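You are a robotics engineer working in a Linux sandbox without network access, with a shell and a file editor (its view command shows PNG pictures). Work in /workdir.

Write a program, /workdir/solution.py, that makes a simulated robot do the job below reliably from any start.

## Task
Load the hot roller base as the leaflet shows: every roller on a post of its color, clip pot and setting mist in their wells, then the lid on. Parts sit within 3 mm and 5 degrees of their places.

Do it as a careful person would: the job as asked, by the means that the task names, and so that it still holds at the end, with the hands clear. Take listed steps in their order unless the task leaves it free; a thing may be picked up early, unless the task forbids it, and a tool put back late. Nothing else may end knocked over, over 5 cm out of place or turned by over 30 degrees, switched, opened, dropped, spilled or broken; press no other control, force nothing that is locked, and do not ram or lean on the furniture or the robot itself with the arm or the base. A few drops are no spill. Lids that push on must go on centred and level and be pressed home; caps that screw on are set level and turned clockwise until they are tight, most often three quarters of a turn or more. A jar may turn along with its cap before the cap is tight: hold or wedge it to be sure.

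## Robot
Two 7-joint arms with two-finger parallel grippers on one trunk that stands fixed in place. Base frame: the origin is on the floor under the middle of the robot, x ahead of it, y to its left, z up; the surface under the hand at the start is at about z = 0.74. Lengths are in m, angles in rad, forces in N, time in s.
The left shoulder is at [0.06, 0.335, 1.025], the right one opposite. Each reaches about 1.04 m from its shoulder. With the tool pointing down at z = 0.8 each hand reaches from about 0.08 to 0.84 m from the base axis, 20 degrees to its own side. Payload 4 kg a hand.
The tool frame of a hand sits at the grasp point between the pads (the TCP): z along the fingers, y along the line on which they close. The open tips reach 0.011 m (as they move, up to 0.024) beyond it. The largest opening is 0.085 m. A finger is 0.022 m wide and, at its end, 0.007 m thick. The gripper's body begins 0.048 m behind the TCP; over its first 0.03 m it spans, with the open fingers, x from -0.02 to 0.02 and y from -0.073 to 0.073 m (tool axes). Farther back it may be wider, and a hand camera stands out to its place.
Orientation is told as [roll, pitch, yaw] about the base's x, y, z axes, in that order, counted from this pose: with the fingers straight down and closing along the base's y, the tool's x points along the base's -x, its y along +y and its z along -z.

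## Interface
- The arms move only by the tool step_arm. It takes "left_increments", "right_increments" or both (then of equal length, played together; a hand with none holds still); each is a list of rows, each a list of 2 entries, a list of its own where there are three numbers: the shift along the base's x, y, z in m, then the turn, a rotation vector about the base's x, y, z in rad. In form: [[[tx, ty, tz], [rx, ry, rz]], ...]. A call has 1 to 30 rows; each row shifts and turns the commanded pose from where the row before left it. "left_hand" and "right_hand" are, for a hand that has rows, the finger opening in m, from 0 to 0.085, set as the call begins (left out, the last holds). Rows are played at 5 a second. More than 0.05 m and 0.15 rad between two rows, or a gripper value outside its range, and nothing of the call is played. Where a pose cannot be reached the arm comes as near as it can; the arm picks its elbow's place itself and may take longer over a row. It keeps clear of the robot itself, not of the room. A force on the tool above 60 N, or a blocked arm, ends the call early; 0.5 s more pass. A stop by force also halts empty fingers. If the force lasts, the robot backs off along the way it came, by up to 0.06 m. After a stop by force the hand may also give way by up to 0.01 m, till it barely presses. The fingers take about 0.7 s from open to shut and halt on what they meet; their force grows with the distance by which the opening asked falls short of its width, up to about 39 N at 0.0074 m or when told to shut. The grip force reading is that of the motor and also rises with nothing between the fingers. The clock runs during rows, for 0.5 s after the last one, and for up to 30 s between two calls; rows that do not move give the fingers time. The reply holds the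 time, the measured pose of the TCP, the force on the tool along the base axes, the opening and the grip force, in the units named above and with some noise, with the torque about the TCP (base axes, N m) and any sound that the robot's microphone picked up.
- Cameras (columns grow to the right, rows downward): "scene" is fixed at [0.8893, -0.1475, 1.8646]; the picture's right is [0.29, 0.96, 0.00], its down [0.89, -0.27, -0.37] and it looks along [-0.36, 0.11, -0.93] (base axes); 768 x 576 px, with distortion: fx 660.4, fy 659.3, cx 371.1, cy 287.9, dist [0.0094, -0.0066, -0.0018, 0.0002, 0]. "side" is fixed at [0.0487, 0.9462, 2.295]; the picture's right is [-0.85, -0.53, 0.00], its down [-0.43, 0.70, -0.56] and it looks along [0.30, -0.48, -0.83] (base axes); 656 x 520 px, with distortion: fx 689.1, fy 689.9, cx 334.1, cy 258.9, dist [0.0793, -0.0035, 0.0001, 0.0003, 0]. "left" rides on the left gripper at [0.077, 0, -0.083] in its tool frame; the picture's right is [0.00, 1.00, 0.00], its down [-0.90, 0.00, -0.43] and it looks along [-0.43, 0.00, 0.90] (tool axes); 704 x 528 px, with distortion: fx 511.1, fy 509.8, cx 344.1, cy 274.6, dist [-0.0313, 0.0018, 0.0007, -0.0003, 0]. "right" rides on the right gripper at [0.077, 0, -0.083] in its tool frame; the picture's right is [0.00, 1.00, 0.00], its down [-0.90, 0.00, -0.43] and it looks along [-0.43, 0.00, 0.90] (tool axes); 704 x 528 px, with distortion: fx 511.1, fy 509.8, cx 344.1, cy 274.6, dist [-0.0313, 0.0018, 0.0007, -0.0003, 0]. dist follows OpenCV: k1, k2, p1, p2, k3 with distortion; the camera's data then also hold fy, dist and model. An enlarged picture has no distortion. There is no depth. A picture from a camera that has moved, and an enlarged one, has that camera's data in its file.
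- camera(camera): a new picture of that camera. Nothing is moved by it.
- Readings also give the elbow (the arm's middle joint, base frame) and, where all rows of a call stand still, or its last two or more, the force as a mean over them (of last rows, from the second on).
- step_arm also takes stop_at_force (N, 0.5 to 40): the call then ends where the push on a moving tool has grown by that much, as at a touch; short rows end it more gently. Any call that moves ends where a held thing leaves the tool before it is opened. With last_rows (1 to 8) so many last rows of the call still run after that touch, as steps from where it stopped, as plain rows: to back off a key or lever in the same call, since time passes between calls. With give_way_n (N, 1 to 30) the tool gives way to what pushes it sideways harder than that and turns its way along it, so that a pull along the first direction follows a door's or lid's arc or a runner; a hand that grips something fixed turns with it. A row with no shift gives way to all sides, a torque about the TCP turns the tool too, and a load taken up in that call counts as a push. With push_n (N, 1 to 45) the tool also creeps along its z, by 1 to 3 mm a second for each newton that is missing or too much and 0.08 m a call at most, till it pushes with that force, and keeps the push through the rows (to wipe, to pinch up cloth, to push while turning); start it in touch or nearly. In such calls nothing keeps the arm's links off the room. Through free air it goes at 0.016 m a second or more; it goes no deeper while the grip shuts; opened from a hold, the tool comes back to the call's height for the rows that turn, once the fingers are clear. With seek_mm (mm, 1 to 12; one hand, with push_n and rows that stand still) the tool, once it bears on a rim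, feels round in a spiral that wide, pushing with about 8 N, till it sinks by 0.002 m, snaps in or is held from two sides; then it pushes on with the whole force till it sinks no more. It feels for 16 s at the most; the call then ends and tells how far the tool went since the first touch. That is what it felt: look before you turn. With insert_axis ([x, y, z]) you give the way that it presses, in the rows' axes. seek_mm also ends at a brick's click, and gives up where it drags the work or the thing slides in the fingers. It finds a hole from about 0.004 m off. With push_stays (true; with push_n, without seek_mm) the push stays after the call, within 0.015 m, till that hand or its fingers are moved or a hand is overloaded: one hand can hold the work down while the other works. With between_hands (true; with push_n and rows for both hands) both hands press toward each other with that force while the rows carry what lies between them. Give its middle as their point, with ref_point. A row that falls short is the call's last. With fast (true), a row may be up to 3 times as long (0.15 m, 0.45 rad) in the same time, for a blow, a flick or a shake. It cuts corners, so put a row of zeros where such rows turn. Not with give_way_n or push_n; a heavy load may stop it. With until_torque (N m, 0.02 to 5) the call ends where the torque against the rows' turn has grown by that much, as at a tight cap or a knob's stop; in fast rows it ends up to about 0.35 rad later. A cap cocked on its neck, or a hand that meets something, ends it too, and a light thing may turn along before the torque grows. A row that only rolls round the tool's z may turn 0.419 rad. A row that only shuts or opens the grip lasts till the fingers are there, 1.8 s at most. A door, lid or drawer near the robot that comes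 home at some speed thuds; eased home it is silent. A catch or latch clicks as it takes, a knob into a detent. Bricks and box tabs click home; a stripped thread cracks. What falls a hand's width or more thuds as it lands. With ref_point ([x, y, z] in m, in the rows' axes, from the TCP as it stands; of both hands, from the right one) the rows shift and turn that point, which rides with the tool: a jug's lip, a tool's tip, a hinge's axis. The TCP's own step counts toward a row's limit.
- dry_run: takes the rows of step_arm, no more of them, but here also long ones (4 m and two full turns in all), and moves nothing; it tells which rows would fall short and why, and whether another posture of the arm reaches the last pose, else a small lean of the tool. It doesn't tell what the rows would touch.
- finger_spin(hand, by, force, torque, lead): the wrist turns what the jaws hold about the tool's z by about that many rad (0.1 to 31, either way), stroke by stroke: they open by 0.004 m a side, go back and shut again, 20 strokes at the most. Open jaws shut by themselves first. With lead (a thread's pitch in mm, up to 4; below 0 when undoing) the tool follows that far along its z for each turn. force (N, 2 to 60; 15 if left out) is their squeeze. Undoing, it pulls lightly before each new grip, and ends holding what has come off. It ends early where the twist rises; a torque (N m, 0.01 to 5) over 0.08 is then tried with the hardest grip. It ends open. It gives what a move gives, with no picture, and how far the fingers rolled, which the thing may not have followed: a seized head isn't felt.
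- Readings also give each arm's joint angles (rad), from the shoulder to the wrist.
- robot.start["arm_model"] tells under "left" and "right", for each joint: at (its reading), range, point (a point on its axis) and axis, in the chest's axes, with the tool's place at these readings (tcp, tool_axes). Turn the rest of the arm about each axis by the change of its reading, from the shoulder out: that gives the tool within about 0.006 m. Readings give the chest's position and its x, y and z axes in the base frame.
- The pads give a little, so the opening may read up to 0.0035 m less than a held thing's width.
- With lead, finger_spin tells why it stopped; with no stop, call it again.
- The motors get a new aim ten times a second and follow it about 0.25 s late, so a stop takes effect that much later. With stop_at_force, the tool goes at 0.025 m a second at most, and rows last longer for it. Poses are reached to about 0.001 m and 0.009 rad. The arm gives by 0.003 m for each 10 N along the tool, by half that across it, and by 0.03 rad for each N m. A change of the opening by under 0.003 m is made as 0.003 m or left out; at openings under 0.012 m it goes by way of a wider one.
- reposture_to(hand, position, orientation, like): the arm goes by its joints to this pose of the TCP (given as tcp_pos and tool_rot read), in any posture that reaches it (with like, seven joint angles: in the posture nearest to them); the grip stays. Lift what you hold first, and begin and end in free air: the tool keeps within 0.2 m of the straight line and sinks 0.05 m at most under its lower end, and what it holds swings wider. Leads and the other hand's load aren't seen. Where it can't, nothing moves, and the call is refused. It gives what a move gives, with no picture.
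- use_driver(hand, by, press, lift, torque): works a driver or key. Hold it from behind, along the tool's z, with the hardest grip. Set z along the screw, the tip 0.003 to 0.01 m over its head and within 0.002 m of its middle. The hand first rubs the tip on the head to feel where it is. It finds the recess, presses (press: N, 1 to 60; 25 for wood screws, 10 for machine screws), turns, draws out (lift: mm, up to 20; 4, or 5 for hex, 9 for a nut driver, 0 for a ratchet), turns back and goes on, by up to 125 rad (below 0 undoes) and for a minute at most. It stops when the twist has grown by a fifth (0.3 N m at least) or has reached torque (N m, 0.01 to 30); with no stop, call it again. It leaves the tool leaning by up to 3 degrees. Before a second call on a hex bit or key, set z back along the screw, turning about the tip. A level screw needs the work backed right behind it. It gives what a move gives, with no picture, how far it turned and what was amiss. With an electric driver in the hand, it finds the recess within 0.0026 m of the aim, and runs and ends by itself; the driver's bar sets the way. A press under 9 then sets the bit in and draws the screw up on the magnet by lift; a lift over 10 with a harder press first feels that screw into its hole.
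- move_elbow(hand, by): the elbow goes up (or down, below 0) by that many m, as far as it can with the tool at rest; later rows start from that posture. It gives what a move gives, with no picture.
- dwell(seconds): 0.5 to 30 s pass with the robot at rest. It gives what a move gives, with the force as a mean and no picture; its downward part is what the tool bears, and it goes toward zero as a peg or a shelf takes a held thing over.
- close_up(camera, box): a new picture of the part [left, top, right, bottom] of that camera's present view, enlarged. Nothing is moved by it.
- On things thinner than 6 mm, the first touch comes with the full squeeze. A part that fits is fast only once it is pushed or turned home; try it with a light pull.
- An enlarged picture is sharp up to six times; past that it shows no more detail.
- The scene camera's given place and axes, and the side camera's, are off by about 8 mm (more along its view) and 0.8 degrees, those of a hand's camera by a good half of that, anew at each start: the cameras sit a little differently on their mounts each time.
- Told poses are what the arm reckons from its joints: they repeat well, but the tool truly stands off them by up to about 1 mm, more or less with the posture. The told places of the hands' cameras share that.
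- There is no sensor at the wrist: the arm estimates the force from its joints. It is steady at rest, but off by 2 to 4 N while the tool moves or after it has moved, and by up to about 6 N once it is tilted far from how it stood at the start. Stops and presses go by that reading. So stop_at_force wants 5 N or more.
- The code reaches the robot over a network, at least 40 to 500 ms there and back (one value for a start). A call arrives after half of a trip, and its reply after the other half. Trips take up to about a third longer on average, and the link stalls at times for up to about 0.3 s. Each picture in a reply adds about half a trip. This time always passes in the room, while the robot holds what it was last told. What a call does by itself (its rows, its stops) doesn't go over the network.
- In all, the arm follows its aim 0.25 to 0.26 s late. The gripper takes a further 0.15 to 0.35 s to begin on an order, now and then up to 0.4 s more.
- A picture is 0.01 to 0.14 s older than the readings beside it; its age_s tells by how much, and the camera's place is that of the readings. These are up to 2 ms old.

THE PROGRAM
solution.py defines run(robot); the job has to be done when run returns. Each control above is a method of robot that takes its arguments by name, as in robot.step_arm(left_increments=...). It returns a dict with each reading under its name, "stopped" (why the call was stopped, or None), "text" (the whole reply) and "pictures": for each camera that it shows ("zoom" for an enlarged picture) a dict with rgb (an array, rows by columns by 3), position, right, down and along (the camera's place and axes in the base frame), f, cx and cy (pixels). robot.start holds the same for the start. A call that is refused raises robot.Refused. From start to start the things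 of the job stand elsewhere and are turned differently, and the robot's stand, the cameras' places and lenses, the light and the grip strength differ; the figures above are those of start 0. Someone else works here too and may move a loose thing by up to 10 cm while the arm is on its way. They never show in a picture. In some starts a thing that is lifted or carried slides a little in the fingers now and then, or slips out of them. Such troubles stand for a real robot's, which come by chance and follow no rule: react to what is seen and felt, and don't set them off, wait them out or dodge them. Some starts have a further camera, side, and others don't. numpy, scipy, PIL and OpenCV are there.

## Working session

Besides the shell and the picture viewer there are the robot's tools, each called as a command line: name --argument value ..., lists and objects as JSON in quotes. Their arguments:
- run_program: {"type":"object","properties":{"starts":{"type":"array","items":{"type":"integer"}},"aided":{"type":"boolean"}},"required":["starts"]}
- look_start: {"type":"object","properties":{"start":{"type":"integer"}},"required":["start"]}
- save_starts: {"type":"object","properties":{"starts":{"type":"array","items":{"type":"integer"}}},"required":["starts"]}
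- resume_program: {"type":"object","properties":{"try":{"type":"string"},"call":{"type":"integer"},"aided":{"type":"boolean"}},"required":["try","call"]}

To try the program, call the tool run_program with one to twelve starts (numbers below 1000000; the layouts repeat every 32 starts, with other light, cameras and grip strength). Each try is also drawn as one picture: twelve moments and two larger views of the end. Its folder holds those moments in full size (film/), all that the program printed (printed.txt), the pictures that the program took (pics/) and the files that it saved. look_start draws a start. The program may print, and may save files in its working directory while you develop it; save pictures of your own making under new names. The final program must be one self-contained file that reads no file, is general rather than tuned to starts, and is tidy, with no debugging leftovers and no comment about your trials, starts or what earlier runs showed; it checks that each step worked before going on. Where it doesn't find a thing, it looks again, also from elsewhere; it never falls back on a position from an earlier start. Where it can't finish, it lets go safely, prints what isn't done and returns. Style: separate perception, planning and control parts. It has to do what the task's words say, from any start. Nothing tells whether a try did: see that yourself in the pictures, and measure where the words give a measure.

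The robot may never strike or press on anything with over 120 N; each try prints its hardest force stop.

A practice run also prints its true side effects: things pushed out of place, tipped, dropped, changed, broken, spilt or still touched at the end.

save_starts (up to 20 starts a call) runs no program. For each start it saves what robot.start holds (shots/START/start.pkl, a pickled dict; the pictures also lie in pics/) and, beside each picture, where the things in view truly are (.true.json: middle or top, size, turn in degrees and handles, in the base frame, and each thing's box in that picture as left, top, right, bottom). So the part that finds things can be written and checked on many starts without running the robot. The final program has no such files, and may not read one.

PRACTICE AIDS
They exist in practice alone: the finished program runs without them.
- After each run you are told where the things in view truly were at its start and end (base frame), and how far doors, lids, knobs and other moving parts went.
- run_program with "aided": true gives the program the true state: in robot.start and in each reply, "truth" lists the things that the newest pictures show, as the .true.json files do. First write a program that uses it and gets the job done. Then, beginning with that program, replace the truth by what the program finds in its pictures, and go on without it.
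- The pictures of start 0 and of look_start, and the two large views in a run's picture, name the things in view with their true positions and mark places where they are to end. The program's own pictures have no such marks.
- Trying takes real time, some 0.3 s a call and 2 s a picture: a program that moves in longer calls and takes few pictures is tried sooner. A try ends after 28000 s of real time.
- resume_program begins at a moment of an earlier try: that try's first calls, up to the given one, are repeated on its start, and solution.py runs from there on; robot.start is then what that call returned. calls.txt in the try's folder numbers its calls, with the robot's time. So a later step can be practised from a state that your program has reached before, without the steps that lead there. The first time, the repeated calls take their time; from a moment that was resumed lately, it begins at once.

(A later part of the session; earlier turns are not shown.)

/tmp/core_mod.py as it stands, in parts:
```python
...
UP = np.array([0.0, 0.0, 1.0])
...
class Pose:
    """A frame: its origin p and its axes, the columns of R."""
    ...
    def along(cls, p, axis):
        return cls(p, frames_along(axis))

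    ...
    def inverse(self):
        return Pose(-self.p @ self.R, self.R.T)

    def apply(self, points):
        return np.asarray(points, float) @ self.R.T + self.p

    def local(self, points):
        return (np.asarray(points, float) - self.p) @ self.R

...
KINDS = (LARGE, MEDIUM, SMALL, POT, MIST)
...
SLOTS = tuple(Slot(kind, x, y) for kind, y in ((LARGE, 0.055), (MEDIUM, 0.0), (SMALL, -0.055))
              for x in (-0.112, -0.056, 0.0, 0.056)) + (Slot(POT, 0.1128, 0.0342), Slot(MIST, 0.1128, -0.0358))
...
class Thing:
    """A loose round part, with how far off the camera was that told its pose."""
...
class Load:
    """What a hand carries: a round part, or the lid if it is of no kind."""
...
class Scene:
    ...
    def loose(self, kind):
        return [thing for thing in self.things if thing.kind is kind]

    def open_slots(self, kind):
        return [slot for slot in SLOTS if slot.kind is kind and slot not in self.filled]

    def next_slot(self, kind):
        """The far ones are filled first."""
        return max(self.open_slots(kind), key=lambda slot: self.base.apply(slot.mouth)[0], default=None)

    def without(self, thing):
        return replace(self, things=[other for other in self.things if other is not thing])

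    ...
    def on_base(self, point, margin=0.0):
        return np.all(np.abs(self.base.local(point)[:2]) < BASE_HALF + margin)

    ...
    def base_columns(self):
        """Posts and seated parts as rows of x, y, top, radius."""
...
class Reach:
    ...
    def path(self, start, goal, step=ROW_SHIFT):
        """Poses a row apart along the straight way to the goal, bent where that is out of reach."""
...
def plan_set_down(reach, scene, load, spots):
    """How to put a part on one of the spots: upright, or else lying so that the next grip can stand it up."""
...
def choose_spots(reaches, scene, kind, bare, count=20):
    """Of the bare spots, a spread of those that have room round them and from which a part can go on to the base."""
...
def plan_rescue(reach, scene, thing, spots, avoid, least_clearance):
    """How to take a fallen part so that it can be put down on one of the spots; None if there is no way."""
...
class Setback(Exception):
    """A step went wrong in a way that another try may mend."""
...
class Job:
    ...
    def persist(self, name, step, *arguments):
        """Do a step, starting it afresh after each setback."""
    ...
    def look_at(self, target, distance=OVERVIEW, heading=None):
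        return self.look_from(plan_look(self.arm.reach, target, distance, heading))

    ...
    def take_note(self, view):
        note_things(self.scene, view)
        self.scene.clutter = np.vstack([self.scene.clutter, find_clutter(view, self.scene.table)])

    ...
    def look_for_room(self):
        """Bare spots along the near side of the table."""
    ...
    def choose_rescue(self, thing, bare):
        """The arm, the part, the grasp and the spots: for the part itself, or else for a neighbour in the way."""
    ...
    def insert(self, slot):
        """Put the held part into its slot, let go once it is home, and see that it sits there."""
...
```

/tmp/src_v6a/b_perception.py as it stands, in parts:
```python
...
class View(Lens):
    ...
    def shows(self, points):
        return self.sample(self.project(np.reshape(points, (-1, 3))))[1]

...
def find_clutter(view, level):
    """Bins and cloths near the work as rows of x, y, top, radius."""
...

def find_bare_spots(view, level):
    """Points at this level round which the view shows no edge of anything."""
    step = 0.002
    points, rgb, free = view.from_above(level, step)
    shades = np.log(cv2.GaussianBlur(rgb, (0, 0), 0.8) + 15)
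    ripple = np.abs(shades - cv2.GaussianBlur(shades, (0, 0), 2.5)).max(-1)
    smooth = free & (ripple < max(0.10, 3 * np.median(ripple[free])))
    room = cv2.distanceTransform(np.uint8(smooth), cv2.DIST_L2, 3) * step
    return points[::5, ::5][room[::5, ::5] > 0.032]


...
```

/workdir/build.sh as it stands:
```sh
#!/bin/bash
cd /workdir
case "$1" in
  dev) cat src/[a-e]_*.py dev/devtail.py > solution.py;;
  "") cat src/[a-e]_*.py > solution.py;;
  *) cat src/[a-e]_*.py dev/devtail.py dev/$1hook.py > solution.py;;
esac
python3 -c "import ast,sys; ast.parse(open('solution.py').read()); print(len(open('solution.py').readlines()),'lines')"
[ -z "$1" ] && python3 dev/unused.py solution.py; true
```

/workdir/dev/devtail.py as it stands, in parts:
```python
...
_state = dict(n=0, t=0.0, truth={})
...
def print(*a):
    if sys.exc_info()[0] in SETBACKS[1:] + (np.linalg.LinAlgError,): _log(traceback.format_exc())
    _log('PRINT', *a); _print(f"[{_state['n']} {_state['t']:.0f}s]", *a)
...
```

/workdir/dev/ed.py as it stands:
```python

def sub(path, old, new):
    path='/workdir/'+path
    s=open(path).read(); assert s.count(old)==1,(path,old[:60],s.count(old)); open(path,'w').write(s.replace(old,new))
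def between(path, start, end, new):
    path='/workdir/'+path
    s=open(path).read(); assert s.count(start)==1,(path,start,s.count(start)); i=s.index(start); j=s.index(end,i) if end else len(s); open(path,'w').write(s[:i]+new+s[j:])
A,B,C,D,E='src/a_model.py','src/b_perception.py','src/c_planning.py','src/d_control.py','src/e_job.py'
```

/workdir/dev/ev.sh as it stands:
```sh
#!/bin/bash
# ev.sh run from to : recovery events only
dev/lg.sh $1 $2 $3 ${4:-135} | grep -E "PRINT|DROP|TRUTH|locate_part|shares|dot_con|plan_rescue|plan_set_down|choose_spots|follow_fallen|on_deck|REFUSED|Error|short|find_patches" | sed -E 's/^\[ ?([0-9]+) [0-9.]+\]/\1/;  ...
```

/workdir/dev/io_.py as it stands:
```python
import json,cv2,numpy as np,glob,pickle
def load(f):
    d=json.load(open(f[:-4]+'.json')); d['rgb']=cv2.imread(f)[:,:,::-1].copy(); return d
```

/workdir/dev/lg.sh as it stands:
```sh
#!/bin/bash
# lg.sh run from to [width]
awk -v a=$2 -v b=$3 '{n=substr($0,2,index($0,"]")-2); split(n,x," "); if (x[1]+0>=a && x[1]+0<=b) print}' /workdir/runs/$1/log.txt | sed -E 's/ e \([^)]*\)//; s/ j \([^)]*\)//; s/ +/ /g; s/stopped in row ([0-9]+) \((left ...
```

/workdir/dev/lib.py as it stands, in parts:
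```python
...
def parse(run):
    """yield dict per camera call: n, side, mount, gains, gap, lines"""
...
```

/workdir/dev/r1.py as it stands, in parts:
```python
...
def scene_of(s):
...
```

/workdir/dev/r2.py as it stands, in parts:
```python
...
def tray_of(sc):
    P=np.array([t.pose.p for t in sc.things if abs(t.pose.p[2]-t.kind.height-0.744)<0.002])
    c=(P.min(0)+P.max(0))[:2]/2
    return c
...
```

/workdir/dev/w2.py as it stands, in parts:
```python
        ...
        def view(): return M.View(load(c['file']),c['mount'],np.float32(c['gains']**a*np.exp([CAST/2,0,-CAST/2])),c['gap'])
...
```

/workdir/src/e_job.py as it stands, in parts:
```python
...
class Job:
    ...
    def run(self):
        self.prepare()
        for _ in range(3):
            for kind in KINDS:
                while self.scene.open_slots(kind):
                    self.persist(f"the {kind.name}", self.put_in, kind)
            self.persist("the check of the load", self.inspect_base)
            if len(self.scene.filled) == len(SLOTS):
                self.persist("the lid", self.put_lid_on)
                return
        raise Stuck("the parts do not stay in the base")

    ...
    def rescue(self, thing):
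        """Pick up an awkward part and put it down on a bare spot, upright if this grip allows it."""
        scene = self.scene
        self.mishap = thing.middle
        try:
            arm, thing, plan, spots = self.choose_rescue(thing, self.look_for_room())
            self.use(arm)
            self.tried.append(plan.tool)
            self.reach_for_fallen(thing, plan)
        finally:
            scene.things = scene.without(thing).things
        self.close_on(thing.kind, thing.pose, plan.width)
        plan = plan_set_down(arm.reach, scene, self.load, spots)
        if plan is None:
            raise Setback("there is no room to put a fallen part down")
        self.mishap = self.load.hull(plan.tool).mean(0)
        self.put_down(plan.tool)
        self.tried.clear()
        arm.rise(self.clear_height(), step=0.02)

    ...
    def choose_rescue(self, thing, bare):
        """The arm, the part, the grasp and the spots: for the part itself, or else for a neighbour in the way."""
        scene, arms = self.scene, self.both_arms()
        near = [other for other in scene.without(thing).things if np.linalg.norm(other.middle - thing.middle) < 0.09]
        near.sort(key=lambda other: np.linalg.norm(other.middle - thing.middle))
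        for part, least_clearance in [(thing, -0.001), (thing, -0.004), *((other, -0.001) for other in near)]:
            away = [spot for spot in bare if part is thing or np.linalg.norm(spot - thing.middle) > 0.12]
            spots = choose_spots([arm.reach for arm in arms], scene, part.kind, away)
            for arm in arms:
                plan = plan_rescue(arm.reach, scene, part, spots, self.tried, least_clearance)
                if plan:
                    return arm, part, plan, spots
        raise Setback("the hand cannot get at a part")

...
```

View /workdir/dev/t.png

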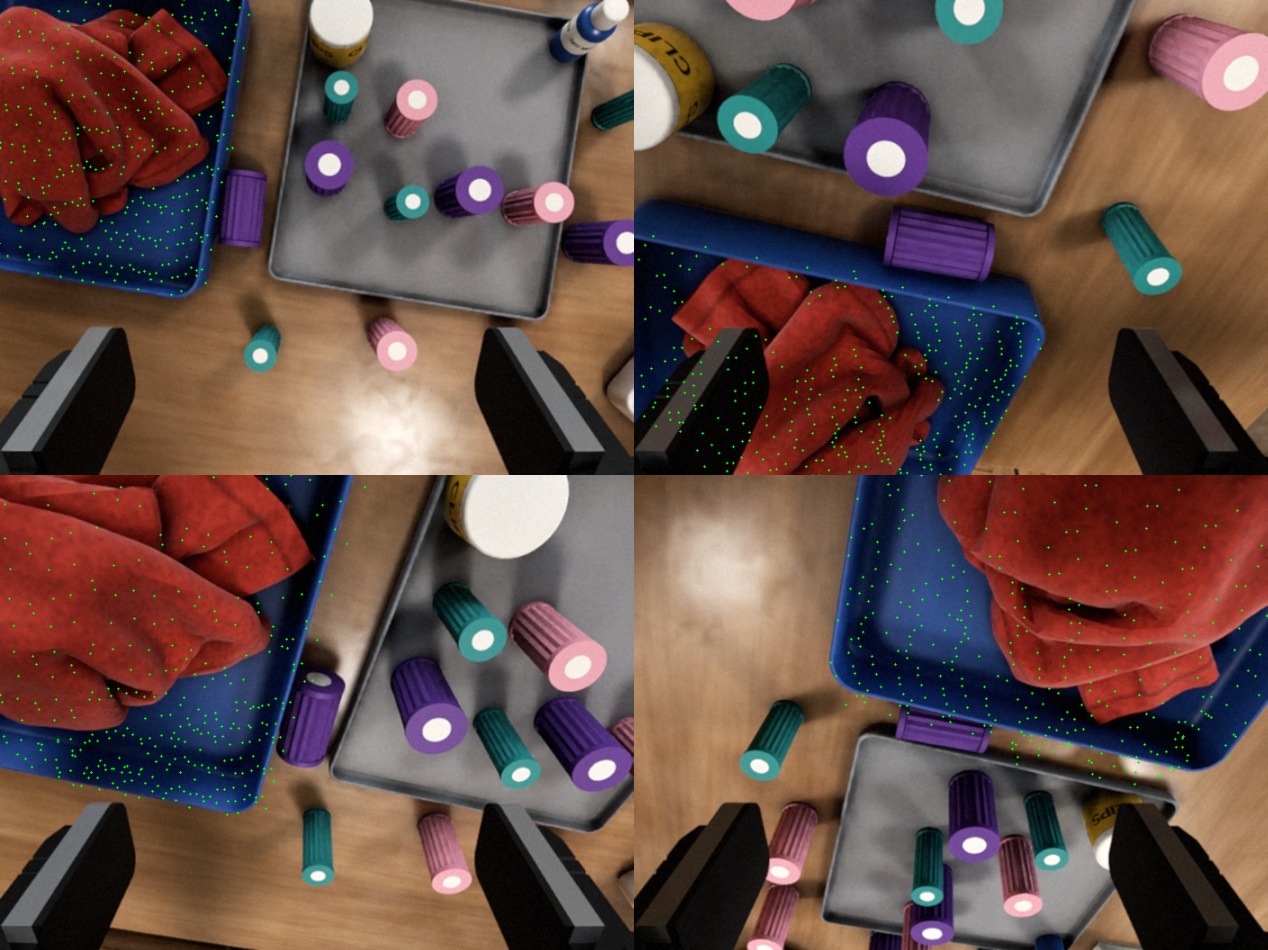

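```bash
cd /workdir; md5sum solution.py; ./build.sh; md5sum solution.py; cp solution.py /tmp/solution_v6a.py; rm -rf /tmp/src_v6a; cp -r src /tmp/src_v6a; grep -n "find_clutter\|take_note\|clutter" src/*.py dev/devtail.py; cat dev/seathook.py; head -c 900 runs/044_start74/locate.txt | tail -c 300; wc -l runs/044_start74/locate.txt
```

```text
2a3a77a1b4a3d4e1194175dde6b4239c  solution.py
2444 lines
2a3a77a1b4a3d4e1194175dde6b4239c  solution.py
src/a_model.py:222:    clutter: np.ndarray = field(default_factory=lambda: np.zeros((0, 4)))
src/b_perception.py:584:def find_clutter(view, level):
src/b_perception.py:651:        cluttered = np.any(np.linalg.norm(scene.clutter[:, :2] - place[:2], axis=1) < 0.012)
src/b_perception.py:652:        if size / scale < 0.13 and area / scale ** 2 > 1.2 * kind.radius ** 2 and not cluttered:
src/c_planning.py:207:        self.columns = np.vstack([columns, scene.loose_columns(without), scene.clutter])
src/e_job.py:215:    def take_note(self, view):
src/e_job.py:217:        self.scene.clutter = np.vstack([self.scene.clutter, find_clutter(view, self.scene.table)])
src/e_job.py:226:                self.take_note(view)
src/e_job.py:335:            self.take_note(view)

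ST={'n': 361, 'arm': 'left', 'mounts': [[0.003261552339199522, 0.0023820135637456167, 0.005058588595887276, 0.0022856611788107262, -0.006040854352136787, 0.0040159119585744295], [-0.0029672879345321087, -0.0009247711552963133, 0.00697042491283925, -0.0010944099020699127, -0.0018285603498601568, -0.0016126831299959018]], 'gains': [[0.9876839518547058, 1.004428505897522, 1.0082076787948608], [0.9867269992828369, 1.0006402730941772, 1.0130972862243652]], 'base': [[0.599052850216623, -0.0639962416187721, 0.786078520816389], [[0.10058248345412461, -0.9949287230863327, 1.5204533485362084e-08], [0.9949287230863326, 0.10058248345412461, 3.8076991788720884e-09], [-5.3176990196512e-09, 1.4744439246057501e-08, 0.9999999999999997]]], 'lid': [[0.6674726667884271, -0.4079007598368892, 0.8476506164140974], [[-0.9981705766789077, -0.0604607298376062, -1.1009464717991364e-09], [0.06046072983760621, -0.9981705766789077, -4.7267070541431765e-09], [-8.131522164262953e-10, -4.784623933223471e-09, 0.9999999999999996]]], 'back': 0.7919249328829805}
def _run(robot):
    job = Job(robot); sc = job.scene
    for a, m, g in zip(job.arms, ST['mounts'], ST['gains']): a.mount, a.gains = np.array(m), np.float32(g)
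    job.arm = job.arms[ST['arm'] == 'right']; sc.base = Pose(*ST['base']); sc.lid = Pose(*ST['lid']); sc.back = ST['back']; sc.filled = set(SLOTS)
    global LID_LEEWAYS; LID_LEEWAYS = (0, 0, 0, 0, 0, 0.0027)
    try: job.persist('lid', job.put_lid_on)
    except Stuck as e: print(e)
    job.free_hand(); job.park(); print(job.left_to_do())
0520003e-10, -8.071781671146083e-10, 1.0]]], "back": 0.7259764394497912, "filled": [0], "things": [["large roller", [[0.5870544361676291, 0.4512909418655172, 0.8046730560916051], [[1.0, 0.0, 0.0], [0.0, 1.0, 0.0], [0.0, 0.0, 1.0]]]], ["large roller", [[0.4223868185461538, 0.27113411893339995, 0.804613 runs/044_start74/locate.txt
```

```bash
cd /workdir; cat > /tmp/e.py <<'E'
import sys; sys.path.insert(0,'/workdir/dev')
from ed import *
sub(B,'''def find_bare_spots(''','''def note_clutter(scene, view):
    """Add the clutter that a view shows. Right under the camera, where no wall slants, it overrules other views."""
    rows = scene.clutter
    overruled = (np.linalg.norm(rows[:, :2] - view.pose.p[:2], axis=1) < 0.1) & view.shows(rows[:, :3])
    scene.clutter = np.vstack([rows[~overruled], find_clutter(view, scene.table)])


def find_bare_spots(''')
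sub(E,"        self.scene.clutter = np.vstack([self.scene.clutter, find_clutter(view, self.scene.table)])\n","        note_clutter(self.scene, view)\n")
sub(E,'''            arm, thing, plan, spots = self.choose_rescue(thing, self.look_for_room())
''','''            bare = self.look_for_room()
            self.take_note(self.look_at(thing.middle))
            arm, thing, plan, spots = self.choose_rescue(thing, bare)
''')
between(E,'''        near = [other for other in scene.without(thing).things if''','''        raise Setback("the hand cannot get at a part")''','''        seated = {Thing(slot.kind, Pose(scene.base.apply(slot.seat))): slot for slot in scene.filled}
        gaps = {other: np.linalg.norm(other.middle - thing.middle) for other in [*scene.without(thing).things, *seated]}
        near = sorted((other for other in gaps if gaps[other] < 0.09), key=gaps.get)
        for part, least_clearance in [(thing, -0.001), (thing, -0.004), *((other, -0.001) for other in near)]:
            rest = replace(scene, filled=scene.filled - {seated.get(part)})
            away = [spot for spot in bare if part is thing or np.linalg.norm(spot - thing.middle) > 0.12]
            spots = choose_spots([arm.reach for arm in arms], rest, part.kind, away)
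            for arm in arms:
                plan = plan_rescue(arm.reach, rest, part, spots, self.tried, least_clearance)
                if plan:
                    scene.filled = rest.filled
                    return arm, part, plan, spots
''')
sub(E,'''            for kind in KINDS:
                while self.scene.open_slots(kind):
                    self.persist(f"the {kind.name}", self.put_in, kind)
''','''            while due := list(filter(self.scene.open_slots, KINDS)):
                self.persist(f"the {due[0].name}", self.put_in, due[0])
''')
E
python3 /tmp/e.py; ./build.sh; sed -n 57,145p src/b_perception.py; python3 --version
cat > dev/q2.py <<'E'
from r2 import *
from types import SimpleNamespace as NS
def oncase(i):
    rng=np.random.default_rng(i); s=i%16; sc=scene_of(s); nk=rng.integers(2,14); k=SLOTS[nk].kind; tc=tray_of(sc)
    for sl in SLOTS[:nk]:
        sc.filled.add(sc.next_slot(sl.kind)); L=sc.loose(sl.kind); sc.things.remove(L[rng.integers(len(L))])
    L=sc.loose(k); sc.things.remove(L[rng.integers(len(L))])
    for _ in range(20000):
        a=rng.uniform(0,7); ax=np.array([np.cos(a),np.sin(a),0]); m=sc.base.apply([rng.uniform(-.13,.14),rng.uniform(-.07,.07),k.radius])
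        th=Thing(k,Pose.along(m+ax*k.height/2,ax)); C=sc.base_columns()
        core=th.pose.apply(-np.outer(np.linspace(0.004,k.height-0.004,9),UP))
        if (np.linalg.norm(core[:,None,:2]-C[:,:2],axis=-1)-C[:,3]-k.radius).min()>-0.001: break
    else: return None
    sc.things.append(th)
    bare=[np.array([x,y,0.744]) for x in np.arange(0.36,0.66,0.015) for y in np.arange(-0.25,0.5,0.015) if abs(max(abs(x-tc[0]),abs(y-tc[1]))-0.135)>0.04]
    return sc,th,bare
def work2(i):
    c=oncase(i)
    if c is None: return f'{i} none'
    sc,th,bare=c; arms=[NS(reach=r) for r in R]; job=NS(scene=sc,tried=[],both_arms=lambda:arms); res=''; t0=time.time()
    for step in range(9):
        n=len(sc.filled)
        try: arm,part,plan,spots=Job.choose_rescue(job,th,bare)
        except Setback: return f'{i} {th.kind.name} FAIL {res} {sc.base.local(th.middle).round(3)}'
        if part is th: return f'{i} {th.kind.name} ok {res or "-"} {plan.clearance*1000:.1f} {time.time()-t0:.0f}s'
        sc.things=sc.without(part).things; ld=Load(part.kind,plan.tool.inverse()@part.pose,part.pose); q=plan_set_down(arm.reach,sc,ld,spots)
        new=Thing(part.kind,q.tool@ld.hold); sc.things.append(new); res+=('s' if len(sc.filled)<n else 'n')+('' if new.upright else '_')
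    return f'{i} endless {res}'
if __name__=='__main__':
    with Pool(2) as p: out=p.map(work2,range(int(sys.argv[1]),int(sys.argv[2])),1)
    print('\n'.join(out))
E
cd dev; time timeout 500 python3 q2.py 0 40
```

```text
2455 lines
class Lens:
    """Where a picture was taken from, corrected by the camera's mount, and how it projects."""

    def __init__(self, picture, mount):
        told = Rotation.from_matrix(np.array([picture[name] for name in ("right", "down", "along")]).T)
        self.pose = Pose(picture["position"], told.as_matrix()) @ Pose(mount[:3], turn(mount[3:]))
        self.focal = np.array([picture["f"], picture.get("fy", picture["f"])])
        self.centre = np.array([picture["cx"], picture["cy"]])
        self.distortion = np.array(picture.get("dist", np.zeros(5)), float)

    def project(self, points):
        local = self.pose.local(points)
        flat = np.clip(local[..., :2] / np.maximum(local[..., 2:], 0.004), -2.5, 2.5)
        x, y = flat[..., 0], flat[..., 1]
        k1, k2, p1, p2, k3 = self.distortion
        r2 = np.minimum(x * x + y * y, 1.2)
        gain = 1 + r2 * (k1 + r2 * (k2 + r2 * k3))
        bent = np.stack([x * gain + 2 * p1 * x * y + p2 * (r2 + 2 * x * x),
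                         y * gain + 2 * p2 * x * y + p1 * (r2 + 2 * y * y)], -1)
        return bent * self.focal + self.centre

    def rays(self, pixels):
        flat = (np.asarray(pixels, float).reshape(-1, 1, 2) - self.centre) / self.focal
        flat = cv2.undistortPoints(flat, np.eye(3), self.distortion).reshape(-1, 2)
        return unit(np.c_[flat, np.ones(len(flat))] @ self.pose.R.T)

    def slide_to(self, points, z):
        """The points at height z that lie on the same lines of sight."""
        way = np.asarray(points) - self.pose.p
        return self.pose.p + way * (z - self.pose.p[2]) / np.minimum(way[..., 2:], -1e-3)

    def scale(self, points):
        """Pixels to the metre at these points."""
        return self.focal[0] / np.maximum(self.pose.local(points)[..., 2], 0.02)


class View(Lens):
    """A picture of a hand camera, with the part of it that the hand does not hide."""

    def __init__(self, picture, mount, gains, opening):
        super().__init__(picture, mount)
        self.picture = picture
        self.tool = Lens(picture, np.zeros(6)).pose @ CAMERA_IN_TOOL.inverse()
        raw = cv2.GaussianBlur(picture["rgb"].astype(np.float32), (0, 0), 0.8)
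        clipped = np.clip((raw.min(-1, keepdims=True) - 215) / 35, 0, 1)
        self.rgb = raw * (gains + (1 - gains) * clipped)
        self.free = np.zeros(raw.shape[:2], np.uint8)
        self.free[2:-2, 2:-2] = 1
        slabs = finger_slabs(opening)
        for side in (1, -1):
            for pair in zip(slabs, slabs[1:]):
                self.fill(self.free, self.tool.apply([[sign * x, side * y, z] for x, inner, outer, z in pair
                                                      for sign in (1, -1) for y in (inner, outer)]), 0)
        self._masks = {}

    def fill(self, image, points, value):
        """Paint the outline of a convex body."""
        hull = cv2.convexHull(self.project(points).astype(np.float32))
        cv2.fillConvexPoly(image, np.round(hull * 8).astype(np.int32), value, shift=3)

    def hide(self, points):
        """Leave a convex body, such as a held part, out of what is looked at."""
        self.fill(self.free, points, 0)

    def mask(self, colour):
        if colour not in self._masks:
            self._masks[colour] = has_colour(self.rgb, colour)
        return self._masks[colour]

    def sample(self, pixels):
        """Colours at these pixels, and whether the pixels are in free view."""
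        grid = np.asarray(pixels, np.float32)
        grid = grid if grid.ndim == 3 else grid[None]
        rgb = cv2.remap(self.rgb, grid, None, cv2.INTER_LINEAR)
        free = cv2.remap(self.free, grid, None, cv2.INTER_NEAREST) > 0
        return rgb.reshape(*np.shape(pixels)[:-1], 3), free.reshape(np.shape(pixels)[:-1])

    def shows(self, points):
        return self.sample(self.project(np.reshape(points, (-1, 3))))[1]

    def from_above(self, z, step):
        """The picture laid onto a level plane: points, their colours, and which are in view."""
        rows, columns = self.free.shape
        corners = self.rays([[0, 0], [columns, 0], [0, rows], [columns, rows]])
        reach = np.clip(self.slide_to(self.pose.p + corners, z) - self.pose.p, -0.45, 0.45) + self.pose.p
        x, y = np.meshgrid(*(np.arange(reach[:, i].min(), reach[:, i].max() + 8 * step, step) for i in (0, 1)))
        points = np.stack([x, y, np.full_like(x, z)], -1)
        return (points, *self.sample(self.project(points)))

Python 3.13.15
0 clip pot ok - 5.3 1s
1 medium roller ok - 7.0 1s
2 clip pot ok - 7.0 1s
3 small roller ok - 7.0 1s
4 small roller ok - 7.0 1s
5 small roller ok - 7.0 1s
6 medium roller ok - 7.0 0s
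7 setting mist ok - 7.0 1s
8 small roller ok - 7.0 1s
9 medium roller ok - 7.0 1s
10 small roller ok - 7.0 1s
11 large roller ok - 3.4 1s
12 small roller ok - 7.0 1s
13 clip pot ok - 14.4 1s
14 large roller ok - 5.6 1s
15 setting mist ok - 3.6 1s
16 small roller ok - 7.0 1s
17 small roller ok - 7.0 1s
18 clip pot ok - 9.6 1s
19 small roller ok - 7.0 1s
20 clip pot ok - 14.4 1s
21 medium roller ok - 7.0 1s
22 small roller ok - 7.0 1s
23 large roller ok - 7.0 1s
24 medium roller ok - 0.5 1s
25 small roller ok - 7.0 1s
26 clip pot ok - 7.0 1s
27 large roller ok - 7.0 1s
28 small roller ok - 7.0 1s
29 setting mist ok - 7.0 1s
30 large roller ok - 7.0 1s
31 small roller ok - 2.8 1s
32 clip pot ok - 8.6 1s
33 clip pot ok - 10.0 1s
34 large roller ok - 7.7 1s
35 large roller ok - 7.0 1s
36 medium roller ok - 7.0 1s
37 large roller ok - 7.0 1s
38 medium roller ok - 7.0 1s
39 setting mist ok - 7.0 1s
real	0m15.144s
user	0m28.697s
sys	0m0.178s
```

```bash
cd /workdir; cat > /tmp/e.py <<'E'
import sys; sys.path.insert(0,'/workdir/dev')
from ed import *
sub(B,'''    overruled = (np.linalg.norm(rows[:, :2] - view.pose.p[:2], axis=1) < 0.1) & view.shows(rows[:, :3])
''','''    overruled = np.linalg.norm(rows[:, :2] - view.pose.p[:2], axis=1) < 0.1
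    if overruled.any():
        overruled[overruled] = view.shows(rows[overruled, :3])
''')
sub('dev/q2.py',"nk=rng.integers(2,14)","nk=rng.integers(8,12)")
sub('dev/q2.py',"rng.uniform(-.13,.14),rng.uniform(-.07,.07)","rng.uniform(-.12,.06),rng.uniform(-.03,.04)")
E
python3 /tmp/e.py; ./build.sh; cd dev; time timeout 500 python3 q2.py 0 24
```

```text
2457 lines
0 small roller ok s -4.0 5s
1 small roller ok - -2.3 1s
2 small roller ok s -4.0 4s
3 small roller ok - 1.6 1s
4 small roller ok s -3.6 4s
5 small roller ok - -2.1 1s
6 small roller ok s 0.6 3s
7 small roller ok s -1.0 4s
8 small roller ok - -3.9 1s
9 small roller ok - 0.2 1s
10 small roller ok - -3.8 1s
11 small roller ok - -1.0 1s
12 small roller ok - -0.8 1s
13 small roller ok s -3.2 3s
14 small roller ok - -0.5 1s
15 small roller ok ss -0.5 6s
16 small roller ok s -1.8 4s
17 small roller ok ss 2.6 5s
18 small roller ok - -2.6 1s
19 small roller ok - 0.5 1s
20 small roller ok s -3.9 3s
21 small roller ok - 0.0 1s
22 small roller ok s -1.7 4s
23 small roller ok - -2.7 1s
real	0m31.941s
user	1m0.630s
sys	0m0.100s
```

```bash
cd /workdir; cat > /tmp/e.py <<'E'
import sys; sys.path.insert(0,'/workdir/dev')
from ed import *
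sub(E,'''        for part, least_clearance in [(thing, -0.001), (thing, -0.004), *((other, -0.001) for other in near)]:
''','''        options = [(part, -0.001) for part in (thing, *near)]
        # What is loose gives way to the fingers, so there a tight grasp comes before the neighbours.
        options.insert(len(options) if scene.on_base(thing.middle) else 1, (thing, -0.004))
        for part, least_clearance in options:
''')
E
python3 /tmp/e.py; ./build.sh; cd dev; time timeout 500 python3 q2.py 0 24 | awk '{printf "%s %s %s | ", $4,$5,$6}'; cd ..; ./build.sh drop
```

```text
2460 lines
ok ssss 2.9 | ok ss 3.2 | ok ssss 0.9 | ok - 1.6 | ok ss 1.9 | ok s 2.7 | ok s 0.6 | ok ss 2.1 | ok s 0.1 | ok - 0.2 | ok ss 3.0 | ok - -1.0 | ok - -0.8 | ok ssss 3.5 | ok - -0.5 | ok ss -0.5 | ok sss 3.0 | ok ss 2.6 | ok s -0.2 | ok - 0.5 | ok ss 1.3 | ok - 0.0 | ok sss 0.2 | ok s 2.7 | 2596 lines
real	0m43.135s
user	1m24.315s
sys	0m0.116s
```

run_program --starts '[74,96]' --aided true

```text
start 74: the program ran to its end; ended at 1498 s after 833 calls; force stops 0; side effects: none; picture: runs/045_start74/film.png
truly, at the start (base frame, m): hot roller base middle [0.525, 0.015, 0.787], turned 161.0 degrees; large hot roller middle [0.588, 0.293, 0.775], turned -160.0 degrees; large hot roller middle [0.421, 0.272, 0.771], turned -107.0 degrees; large hot roller middle [0.58, 0.205, 0.771], turned 164.0 degrees; large hot roller middle [0.587, 0.452, 0.775], turned -90.0 degrees; medium hot roller middle [0.647, 0.394, 0.775], turned -90.0 degrees; medium hot roller middle [0.563, 0.386, 0.775], turned -91.0 degrees; medium hot roller middle [0.527, 0.452, 0.775], turned -90.0 degrees; medium hot roller middle [0.51, 0.352, 0.775], turned -53.0 degrees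; small hot roller middle [0.445, 0.41, 0.771], turned -156.0 degrees; small hot roller middle [0.654, 0.293, 0.775], turned -8.0 degrees; small hot roller middle [0.474, 0.458, 0.771], turned -173.0 degrees; small hot roller middle [0.71, 0.256, 0.775], turned 4.0 degrees; clip pot middle [0.725, 0.375, 0.768], turned 93.0 degrees; setting mist middle [0.643, 0.456, 0.78], turned -123.0 degrees; roller set lid middle [0.6, -0.313, 0.794], turned -81.0 degrees
truly, at the end (base frame, m): hot roller base middle [0.525, 0.015, 0.787], turned 161.0 degrees; large hot roller middle [0.56, -0.055, 0.817], turned -7.0 degrees; large hot roller middle [0.454, -0.019, 0.817], turned 92.0 degrees; large hot roller middle [0.614, -0.073, 0.817], turned 140.0 degrees; large hot roller middle [0.507, -0.037, 0.817], turned -148.0 degrees; medium hot roller middle [0.631, -0.021, 0.817], turned 169.0 degrees; medium hot roller middle [0.525, 0.014, 0.817], turned -168.0 degrees; medium hot roller middle [0.578, -0.003, 0.817], turned -173.0 degrees; medium hot roller middle [0.471, 0.033, 0.817], turned -121.0 degrees; small hot roller middle [0.49, 0.085, 0.817], turned 92.0 degrees; small hot roller middle [0.543, 0.067, 0.817], turned 75.0 degrees; small hot roller middle [0.595, 0.048, 0.817], turned 143.0 degrees; small hot roller middle [0.649, 0.031, 0.817], turned -50.0 degrees; clip pot middle [0.406, 0.019, 0.798], turned 56.0 degrees; setting mist middle [0.43, 0.086, 0.81], turned -169.0 degrees; roller set lid middle [0.524, 0.015, 0.828], turned -19.0 degrees
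[90 153s] the large roller: DROPPED; trying again
[254 469s] the large roller: DROPPED; trying again
[512 930s] the small roller: DROPPED; trying again
[621 1128s] the small roller: DROPPED; trying again
[638 1153s] the small roller: none was to be had where it stood; trying again
[731 1324s] the clip pot: DROPPED; trying again
[829 1498s] The base is loaded and the lid is on.
calls 829 sim 1498 cpu 87 room (0.184, 'left', 42) elbows 4

start 96: the program ran to its end; ended at 1821 s after 1113 calls; force stops 0; side effects: none; picture: runs/045_start96/film.png
truly, at the start (base frame, m): hot roller base middle [0.518, -0.038, 0.787], turned -32.0 degrees; large hot roller middle [0.587, 0.286, 0.775], turned -90.0 degrees; large hot roller middle [0.527, 0.409, 0.775], turned -153.0 degrees; large hot roller middle [0.566, 0.164, 0.771], turned -171.0 degrees; large hot roller middle [0.587, 0.402, 0.775], turned -90.0 degrees; medium hot roller middle [0.647, 0.344, 0.775], turned -90.0 degrees; medium hot roller middle [0.45, 0.213, 0.771], turned 92.0 degrees; medium hot roller middle [0.455, 0.327, 0.771], turned 1.0 degrees; medium hot roller middle [0.587, 0.228, 0.775], turned -90.0 degrees; small hot roller middle [0.57, 0.335, 0.775], turned -34.0 degrees; small hot roller middle [0.647, 0.402, 0.775], turned -90.0 degrees; small hot roller middle [0.435, 0.43, 0.771], turned -164.0 degrees; small hot roller middle [0.683, 0.16, 0.771], turned 33.0 degrees; clip pot middle [0.71, 0.411, 0.768], turned -19.0 degrees; setting mist middle [0.738, 0.208, 0.78], turned 26.0 degrees; roller set lid middle [0.608, -0.381, 0.794], turned -86.0 degrees
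truly, at the end (base frame, m): hot roller base middle [0.518, -0.038, 0.787], turned -32.0 degrees; large hot roller middle [0.501, 0.038, 0.817], turned -84.0 degrees; large hot roller middle [0.453, 0.068, 0.817], turned 131.0 degrees; large hot roller middle [0.595, -0.022, 0.817], turned 174.0 degrees; large hot roller middle [0.548, 0.008, 0.817], turned -147.0 degrees; medium hot roller middle [0.423, 0.023, 0.817], turned 100.0 degrees; medium hot roller middle [0.518, -0.038, 0.817], turned -5.0 degrees; medium hot roller middle [0.471, -0.008, 0.817], turned 120.0 degrees; medium hot roller middle [0.566, -0.068, 0.817], turned -178.0 degrees; small hot roller middle [0.441, -0.054, 0.817], turned -80.0 degrees; small hot roller middle [0.536, -0.114, 0.817], turned 174.0 degrees; small hot roller middle [0.393, -0.024, 0.817], turned 72.0 degrees; small hot roller middle [0.489, -0.085, 0.817], turned 24.0 degrees; clip pot middle [0.632, -0.07, 0.798], turned 61.0 degrees; setting mist middle [0.594, -0.129, 0.81], turned 67.0 degrees; roller set lid middle [0.518, -0.038, 0.828], turned -33.0 degrees
[65 98s] the large roller: DROPPED; trying again
[207 346s] the large roller: DROPPED; trying again
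[336 520s] the medium roller: DROPPED; trying again
[443 694s] the medium roller: DROPPED; trying again
[584 897s] the small roller: DROPPED; trying again
[636 1005s] the small roller: the fingers met something on the way down; trying again
[811 1295s] the clip pot: DROPPED; trying again
[893 1433s] the setting mist: DROPPED; trying again
[934 1521s] the setting mist: the fingers met something on the way down; trying again
[1101 1821s] The base is loaded and the lid is on.
calls 1101 sim 1821 cpu 146 room (0.166, 'left', 42) elbows 4
```

```bash
cd /workdir; ./build.sh
```

```text
2460 lines
```

```bash
cd /workdir; md5sum solution.py; cp solution.py /tmp/solution_v6b.py; rm -rf /tmp/src_v6b; cp -r src /tmp/src_v6b; cat > dev/mkstate.py <<'E'
from lib import *
run,n=sys.argv[1],int(sys.argv[2]); P=parse(run)
st=[s for s in map(json.loads,open(f'/workdir/runs/{run}/locate.txt')) if s['n']==n][0]
last={}
for c in sorted(P):
    if c<=n: last[P[c]['side']]=P[c]
txt=open(f'/workdir/runs/{run}/log.txt').read()
M=[np.array(m.split(),float)/1000 for m in re.findall(r'solve_mount n \d+ \((.*?)\)',txt)][:2]
st['mounts']=[M[1].tolist(),M[0].tolist()]; st['gains']=[last[s]['gains'].tolist() for s in ('left','right')]
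open('/workdir/dev/statehook.py','w').write(f'''
ST={st!r}
def _prepare(job):
    sc = job.scene
    for a, m, g in zip(job.arms, ST['mounts'], ST['gains']): a.mount, a.gains = np.array(m), np.float32(g)
    sc.base = Pose(*ST['base']); sc.lid = Pose(*ST['lid']); sc.back = ST['back']; sc.filled = {{SLOTS[i] for i in ST['filled']}}
    sc.things = [Thing([k for k in KINDS if k.name == n][0], Pose(*p)) for n, p in ST['things']]
    job.take_note(job.look_at(np.array([0.54, 0.36, 0.8])))
    job.mishap = np.array(ST['place'])
Job.prepare = _prepare
''')
print(st['filled'],len(st['things']))
E
(cd dev; python3 mkstate.py 044_start74 427); ./build.sh state
```

```text
7dd4aaceaa43e972a436b9e2942d50e2  solution.py
[0, 1, 6, 7, 4, 2, 8, 3, 5] 4
2584 lines
```

resume_program --try "044_start74" --call 427 --aided true

```text
start 74: the program ran to its end; ended at 1424 s after 343 calls; force stops 0; side effects: none; picture: runs/046_start74/film.png
truly, at the start (base frame, m): hot roller base middle [0.525, 0.015, 0.787], turned 161.0 degrees; large hot roller middle [0.588, 0.293, 0.775], turned -160.0 degrees; large hot roller middle [0.421, 0.272, 0.771], turned -107.0 degrees; large hot roller middle [0.58, 0.205, 0.771], turned 164.0 degrees; large hot roller middle [0.587, 0.452, 0.775], turned -90.0 degrees; medium hot roller middle [0.647, 0.394, 0.775], turned -90.0 degrees; medium hot roller middle [0.563, 0.386, 0.775], turned -91.0 degrees; medium hot roller middle [0.527, 0.452, 0.775], turned -90.0 degrees; medium hot roller middle [0.51, 0.352, 0.775], turned -53.0 degrees; small hot roller middle [0.445, 0.41, 0.771], turned -156.0 degrees; small hot roller middle [0.654, 0.293, 0.775], turned -8.0 degrees; small hot roller middle [0.474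, 0.458, 0.771], turned -173.0 degrees; small hot roller middle [0.71, 0.256, 0.775], turned 4.0 degrees; clip pot middle [0.725, 0.375, 0.768], turned 93.0 degrees; setting mist middle [0.643, 0.456, 0.78], turned -123.0 degrees; roller set lid middle [0.6, -0.313, 0.794], turned -81.0 degrees
truly, at the end (base frame, m): hot roller base middle [0.525, 0.015, 0.787], turned 161.0 degrees; large hot roller middle [0.561, -0.055, 0.817], turned -10.0 degrees; large hot roller middle [0.454, -0.019, 0.817], turned 117.0 degrees; large hot roller middle [0.613, -0.074, 0.817], turned 141.0 degrees; large hot roller middle [0.507, -0.038, 0.817], turned -147.0 degrees; medium hot roller middle [0.631, -0.022, 0.817], turned 162.0 degrees; medium hot roller middle [0.525, 0.014, 0.817], turned -168.0 degrees; medium hot roller middle [0.578, -0.003, 0.817], turned -172.0 degrees; medium hot roller middle [0.472, 0.034, 0.817], turned -120.0 degrees; small hot roller middle [0.543, 0.067, 0.817], turned 129.0 degrees; small hot roller middle [0.49, 0.085, 0.817], turned -51.0 degrees; small hot roller middle [0.596, 0.049, 0.817], turned 141.0 degrees; small hot roller middle [0.649, 0.032, 0.817], turned -50.0 degrees; clip pot middle [0.407, 0.019, 0.798], turned 48.0 degrees; setting mist middle [0.428, 0.086, 0.81], turned -169.0 degrees; roller set lid middle [0.525, 0.015, 0.828], turned -19.0 degrees
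[28 836s] the small roller: the fingers met something on the way down; trying again
[301 1351s] the lid: the fingers did not close on it; trying again
[343 1424s] The base is loaded and the lid is on.
calls 343 sim 1424 cpu 42 room (0.216, 'left', 142) elbows 0
```

```bash
cd /workdir; dev/ev.sh $(ls runs | tail -1) 0 200 | grep -v "plan_rescue None" | cut -c1-140 | head -60; (cd dev; python3 mkstate.py 044_start96 81); ./build.sh state
```

```text
12 find_patches teal (649 6 799)
12 dot_contrast 0.00
12 dot_contrast 0.00
12 shares (0.91 0.01)
12 locate_part small near (649 6 799) -> mid (645.2 4.9 799.5) ax (-1.00 0.03 0.01)
21 choose_spots 20 of 1278
21 plan_set_down (392.2 -187.4 767.3) angles (-60 25 0) clear 20.0 ax (-0.87 -0.50 0.00)
21 plan_rescue (645.5 9.9 808.6) angles (-92 65 -1) w 62 clear 2.7 stand -27
25 shares (0.96 0.00)
25 follow_fallen (0.0 0.0 0.0)
28 PRINT the small: the fingers met something on the way down; trying again
39 find_patches teal (648 5 799)
39 dot_contrast 0.00
39 dot_contrast 0.00
39 shares (0.94 0.00)
39 locate_part small near (648 5 799) -> mid (645.4 5.7 801.3) ax (-1.00 0.05 0.07)
48 choose_spots 20 of 1276
48 plan_set_down (391.0 -151.5 767.1) angles (-60 25 0) clear 20.0 ax (-0.87 -0.50 -0.00)
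48 plan_rescue (646.2 8.4 811.0) angles (-93 30 -4) w 62 clear 0.3 stand -70
52 shares (0.97 0.00)
52 follow_fallen (0.0 0.0 0.0)
56 plan_set_down (390.3 -152.2 768.2) angles (-60 25 0) clear 20.0 ax (-0.87 -0.50 0.00)
64 T small [0.391, -0.154, 0.752] yaw -60.0 tilt 90
64 find_patches teal (391 -155 753)
75 dot_contrast 0.34
75 dot_contrast -0.12
75 shares (0.92 0.00)
75 locate_part small near (391 -155 753) -> mid (390.5 -154.8 753.2) ax (0.87 0.50 0.00)
85 choose_spots 20 of 1173
85 plan_set_down None
85 plan_set_down None
85 plan_set_down (515.0 313.5 773.2) angles (24 0 0) clear 20.0 ax (-0.91 -0.41 0.00)
85 plan_rescue (408.7 -144.3 769.3) angles (-150 -0 0) w 25 clear 18.6 stand -90
90 shares (0.93 0.00)
90 follow_fallen (1.5 1.5 0.0)
94 plan_set_down (515.4 313.4 773.0) angles (24 -0 0) clear 20.0 ax (-0.92 -0.40 0.00)
104 T small [0.537, 0.322, 0.756] yaw 115.0 tilt 90
104 find_patches teal (537 321 753)
115 dot_contrast -0.24
115 dot_contrast 0.00
115 shares (0.99 0.00)
115 locate_part small near (537 321 753) -> mid (536.4 320.8 756.8) ax (-0.91 -0.41 0.02)
125 choose_spots 20 of 1223
125 plan_set_down (419.3 -256.0 800.7) angles (-36 69 -0) clear 20.0 ax (0.00 -0.00 1.00)
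125 plan_rescue (513.8 310.7 771.7) angles (-156 -20 -0) w 25 clear 20.0 stand 69
129 shares (0.96 0.00)
129 follow_fallen (0.0 0.0 0.0)
133 plan_set_down (418.7 -255.9 800.7) angles (-36 69 -0) clear 20.0 ax (-0.00 0.00 1.00)
145 T small [0.43, -0.265, 0.771] yaw -81.0 tilt 0
160 T small [0.474, 0.457, 0.903] yaw -173.0 tilt 0
163 T small [0.552, 0.073, 0.903] yaw 143.0 tilt 0
167 T small [0.596, 0.049, 0.817] yaw 143.0 tilt 1
184 T small [0.446, 0.409, 0.902] yaw -156.0 tilt 0
189 T small [0.5, 0.092, 0.902] yaw 130.0 tilt 1
194 T small [0.543, 0.067, 0.817] yaw 129.0 tilt 0
[] 13
2584 lines
```

resume_program --try "044_start96" --call 81 --aided true

```text
start 96: the program ran to its end; ended at 830 s after 531 calls; force stops 0; side effects: none; picture: runs/047_start96/film.png
truly, at the start (base frame, m): hot roller base middle [0.518, -0.038, 0.787], turned -32.0 degrees; large hot roller middle [0.587, 0.286, 0.775], turned -90.0 degrees; large hot roller middle [0.527, 0.409, 0.775], turned -153.0 degrees; large hot roller middle [0.566, 0.164, 0.771], turned -171.0 degrees; large hot roller middle [0.587, 0.402, 0.775], turned -90.0 degrees; medium hot roller middle [0.647, 0.344, 0.775], turned -90.0 degrees; medium hot roller middle [0.45, 0.213, 0.771], turned 92.0 degrees; medium hot roller middle [0.455, 0.327, 0.771], turned 1.0 degrees; medium hot roller middle [0.587, 0.228, 0.775], turned -90.0 degrees; small hot roller middle [0.57, 0.335, 0.775], turned -34.0 degrees; small hot roller middle [0.647, 0.402, 0.775], turned -90.0 degrees; small hot roller middle [0.435, 0.43, 0.771], turned -164.0 degrees; small hot roller middle [0.683, 0.16, 0.771], turned 33.0 degrees; clip pot middle [0.71, 0.411, 0.768], turned -19.0 degrees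; setting mist middle [0.738, 0.208, 0.78], turned 26.0 degrees; roller set lid middle [0.608, -0.381, 0.794], turned -86.0 degrees
truly, at the end (base frame, m): hot roller base middle [0.518, -0.038, 0.787], turned -32.0 degrees; large hot roller middle [0.5, 0.038, 0.817], turned -78.0 degrees; large hot roller middle [0.453, 0.069, 0.817], turned 131.0 degrees; large hot roller middle [0.595, -0.022, 0.817], turned 175.0 degrees; large hot roller middle [0.547, 0.008, 0.817], turned -146.0 degrees; medium hot roller middle [0.517, -0.038, 0.817], turned 149.0 degrees; medium hot roller middle [0.471, -0.008, 0.817], turned -1.0 degrees; medium hot roller middle [0.424, 0.022, 0.817], turned -113.0 degrees; medium hot roller middle [0.565, -0.068, 0.817], turned -57.0 degrees; small hot roller middle [0.393, -0.024, 0.817], turned -122.0 degrees; small hot roller middle [0.535, -0.114, 0.817], turned 179.0 degrees; small hot roller middle [0.441, -0.054, 0.817], turned 116.0 degrees; small hot roller middle [0.489, -0.085, 0.817], turned 24.0 degrees; clip pot middle [0.631, -0.069, 0.798], turned -61.0 degrees; setting mist middle [0.594, -0.129, 0.81], turned -5.0 degrees; roller set lid middle [0.518, -0.037, 0.828], turned -33.0 degrees
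[529 830s] The base is loaded and the lid is on.
calls 529 sim 830 cpu 39 room (0.21, 'left', 354) elbows 1
```

```bash
cd /workdir; ./build.sh; dev/ev.sh $(ls runs | tail -1) 0 110 | grep -v "plan_rescue None" | cut -c1-140 | tail -n +1 | head -40
```

```text
2460 lines
6 find_patches purple (545 468 758)
17 dot_contrast 0.36
17 dot_contrast 0.00
17 shares (0.74 0.00)
17 locate_part large near (545 468 758) -> mid (544.9 467.4 760.5) ax (1.00 0.05 0.06)
28 choose_spots 18 of 961
28 plan_set_down (389.6 -188.4 767.3) angles (-72 25 0) clear 20.0 ax (-0.95 -0.31 0.00)
28 plan_rescue (544.6 466.9 765.9) angles (93 5 -3) w 62 clear 0.8 stand 103
32 shares (0.74 0.00)
32 follow_fallen (0.0 -3.0 0.0)
36 plan_set_down (389.9 -187.9 767.1) angles (-72 25 0) clear 20.0 ax (-0.95 -0.31 0.00)
48 T large [0.39, -0.19, 0.759] yaw -71.0 tilt 90
48 find_patches purple (388 -190 758)
59 dot_contrast -0.20
59 dot_contrast 0.34
59 shares (0.95 0.00)
59 locate_part large near (388 -190 758) -> mid (388.2 -190.3 758.6) ax (-0.94 -0.33 0.01)
70 choose_spots 14 of 839
70 plan_set_down (412.3 -258.4 800.8) angles (-36 60 -0) clear 20.0 ax (-0.00 -0.00 1.00)
70 plan_rescue (363.7 -198.8 769.8) angles (-161 -30 0) w 37 clear 20.0 stand 60
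75 shares (0.94 0.00)
75 follow_fallen (0.0 1.5 0.0)
79 plan_set_down (412.2 -258.3 800.8) angles (-36 60 0) clear 20.0 ax (0.00 0.00 1.00)
80 REFUSED reposture_to it found no way there; nothing moved
81 REFUSED reposture_to it found no way there; nothing moved
92 T large [0.422, -0.265, 0.771] yaw 110.0 tilt 0
105 T large [0.565, 0.163, 0.902] yaw -171.0 tilt 0
107 T large [0.554, 0.005, 0.902] yaw 175.0 tilt 0
```

```bash
cd /workdir; dev/lg.sh 046_start74 290 306 | cut -c1-130; (cd dev; python3 mkstate.py 044_start74 427); cat >> dev/statehook.py <<'E'
_pr = plan_rescue
def plan_rescue(reach, scene, thing, *a):
    if not thing.upright and scene.on_base(thing.middle) and len(_state['job'].scene.filled) > 6: return None
    return _pr(reach, scene, thing, *a)
E
./build.sh state
```

```text
[290 1333.2] r 4 (568.6 -314.1 1100.6) f (-2.0 -0.6 1.2) gap 0.0851 
[291 1333.2] camera right
[291 1333.2] track_lid (600.1 -312.5 847.9) yaw 99.05 ax (-0.0 -0.0) hits 429/432 first 112/112
[291 1333.2] find_lid (600.1 -312.5 847.9) yaw 99.05 ax (-0.0 -0.0) hits 429/432 first 112/112
[291 1333.2] lid_is_home False (-177.7 284.8 -34.8) yaw -62.01 lean 0.00
[292 1335.9] r 6 (582.0 -311.5 1026.4) f (-1.2 -1.3 0.6) gap 0.0337 
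[293 1338.1] r 7 (596.3 -306.6 938.1) f (-0.4 -0.6 1.4) gap 0.0337 
[294 1339.3] r 2 (599.9 -307.0 923.7) f (-0.1 -1.1 1.2) gap 0.0337 
[295 1339.3] camera right
[295 1339.3] track_lid (600.1 -312.3 848.1) yaw 98.94 ax (0.0 0.0) hits 277/278 first 112/112
[296 1341.6] r 4 (599.0 -307.7 884.0) f (-0.8 -0.6 1.3) gap 0.0337 
[297 1342.8] r 2 (598.3 -306.2 882.7) f (-0.7 -0.6 0.9) gap 0.0337 
[298 1344.1] r 2 (598.9 -307.7 883.9) f (-0.3 0.0 0.6) gap 0.0337 
[299 1346.3] r 7 F (598.8 -306.9 853.8) f (-0.3 0.4 1.4) gap 0.0337 
[300 1348.7] r 5 (598.7 -307.0 853.7) f (-0.3 0.2 1.4) gap 0.0076 
[301 1350.8] r 4 (598.7 -307.0 853.7) f (-0.2 0.2 1.4) gap 0.0264 
[301 1350.8] PRINT the lid: the fingers did not close on it; trying again
[302 1352.2] r 3 (598.5 -306.2 900.6) f (0.5 -1.2 0.4) gap 0.0264 
[303 1354.7] r 8 (581.1 -310.9 1017.4) f (-0.9 -1.3 0.7) gap 0.0851 
[304 1356.7] r 6 (568.5 -313.5 1100.1) f (-0.4 -0.7 1.4) gap 0.0851 
[305 1356.7] camera right
[305 1356.7] TRUTH roller set lid [0.536, -0.293, 0.794] yaw -80.0 tilt 0
[305 1356.7] track_lid (536.3 -292.2 848.2) yaw 99.89 ax (-0.0 -0.0) hits 405/409 first 112/112
[305 1356.7] find_lid (536.3 -292.2 848.2) yaw 99.89 ax (-0.0 -0.0) hits 405/409 first 112/112
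[305 1356.7] lid_is_home False (-110.7 286.3 -34.5) yaw -61.17 lean 0.00
[306 1359.6] r 7 (551.4 -300.6 1011.8) f (-1.2 -1.0 0.9) gap 0.034 
[0, 1, 6, 7, 4, 2, 8, 3, 5] 4
2588 lines
```

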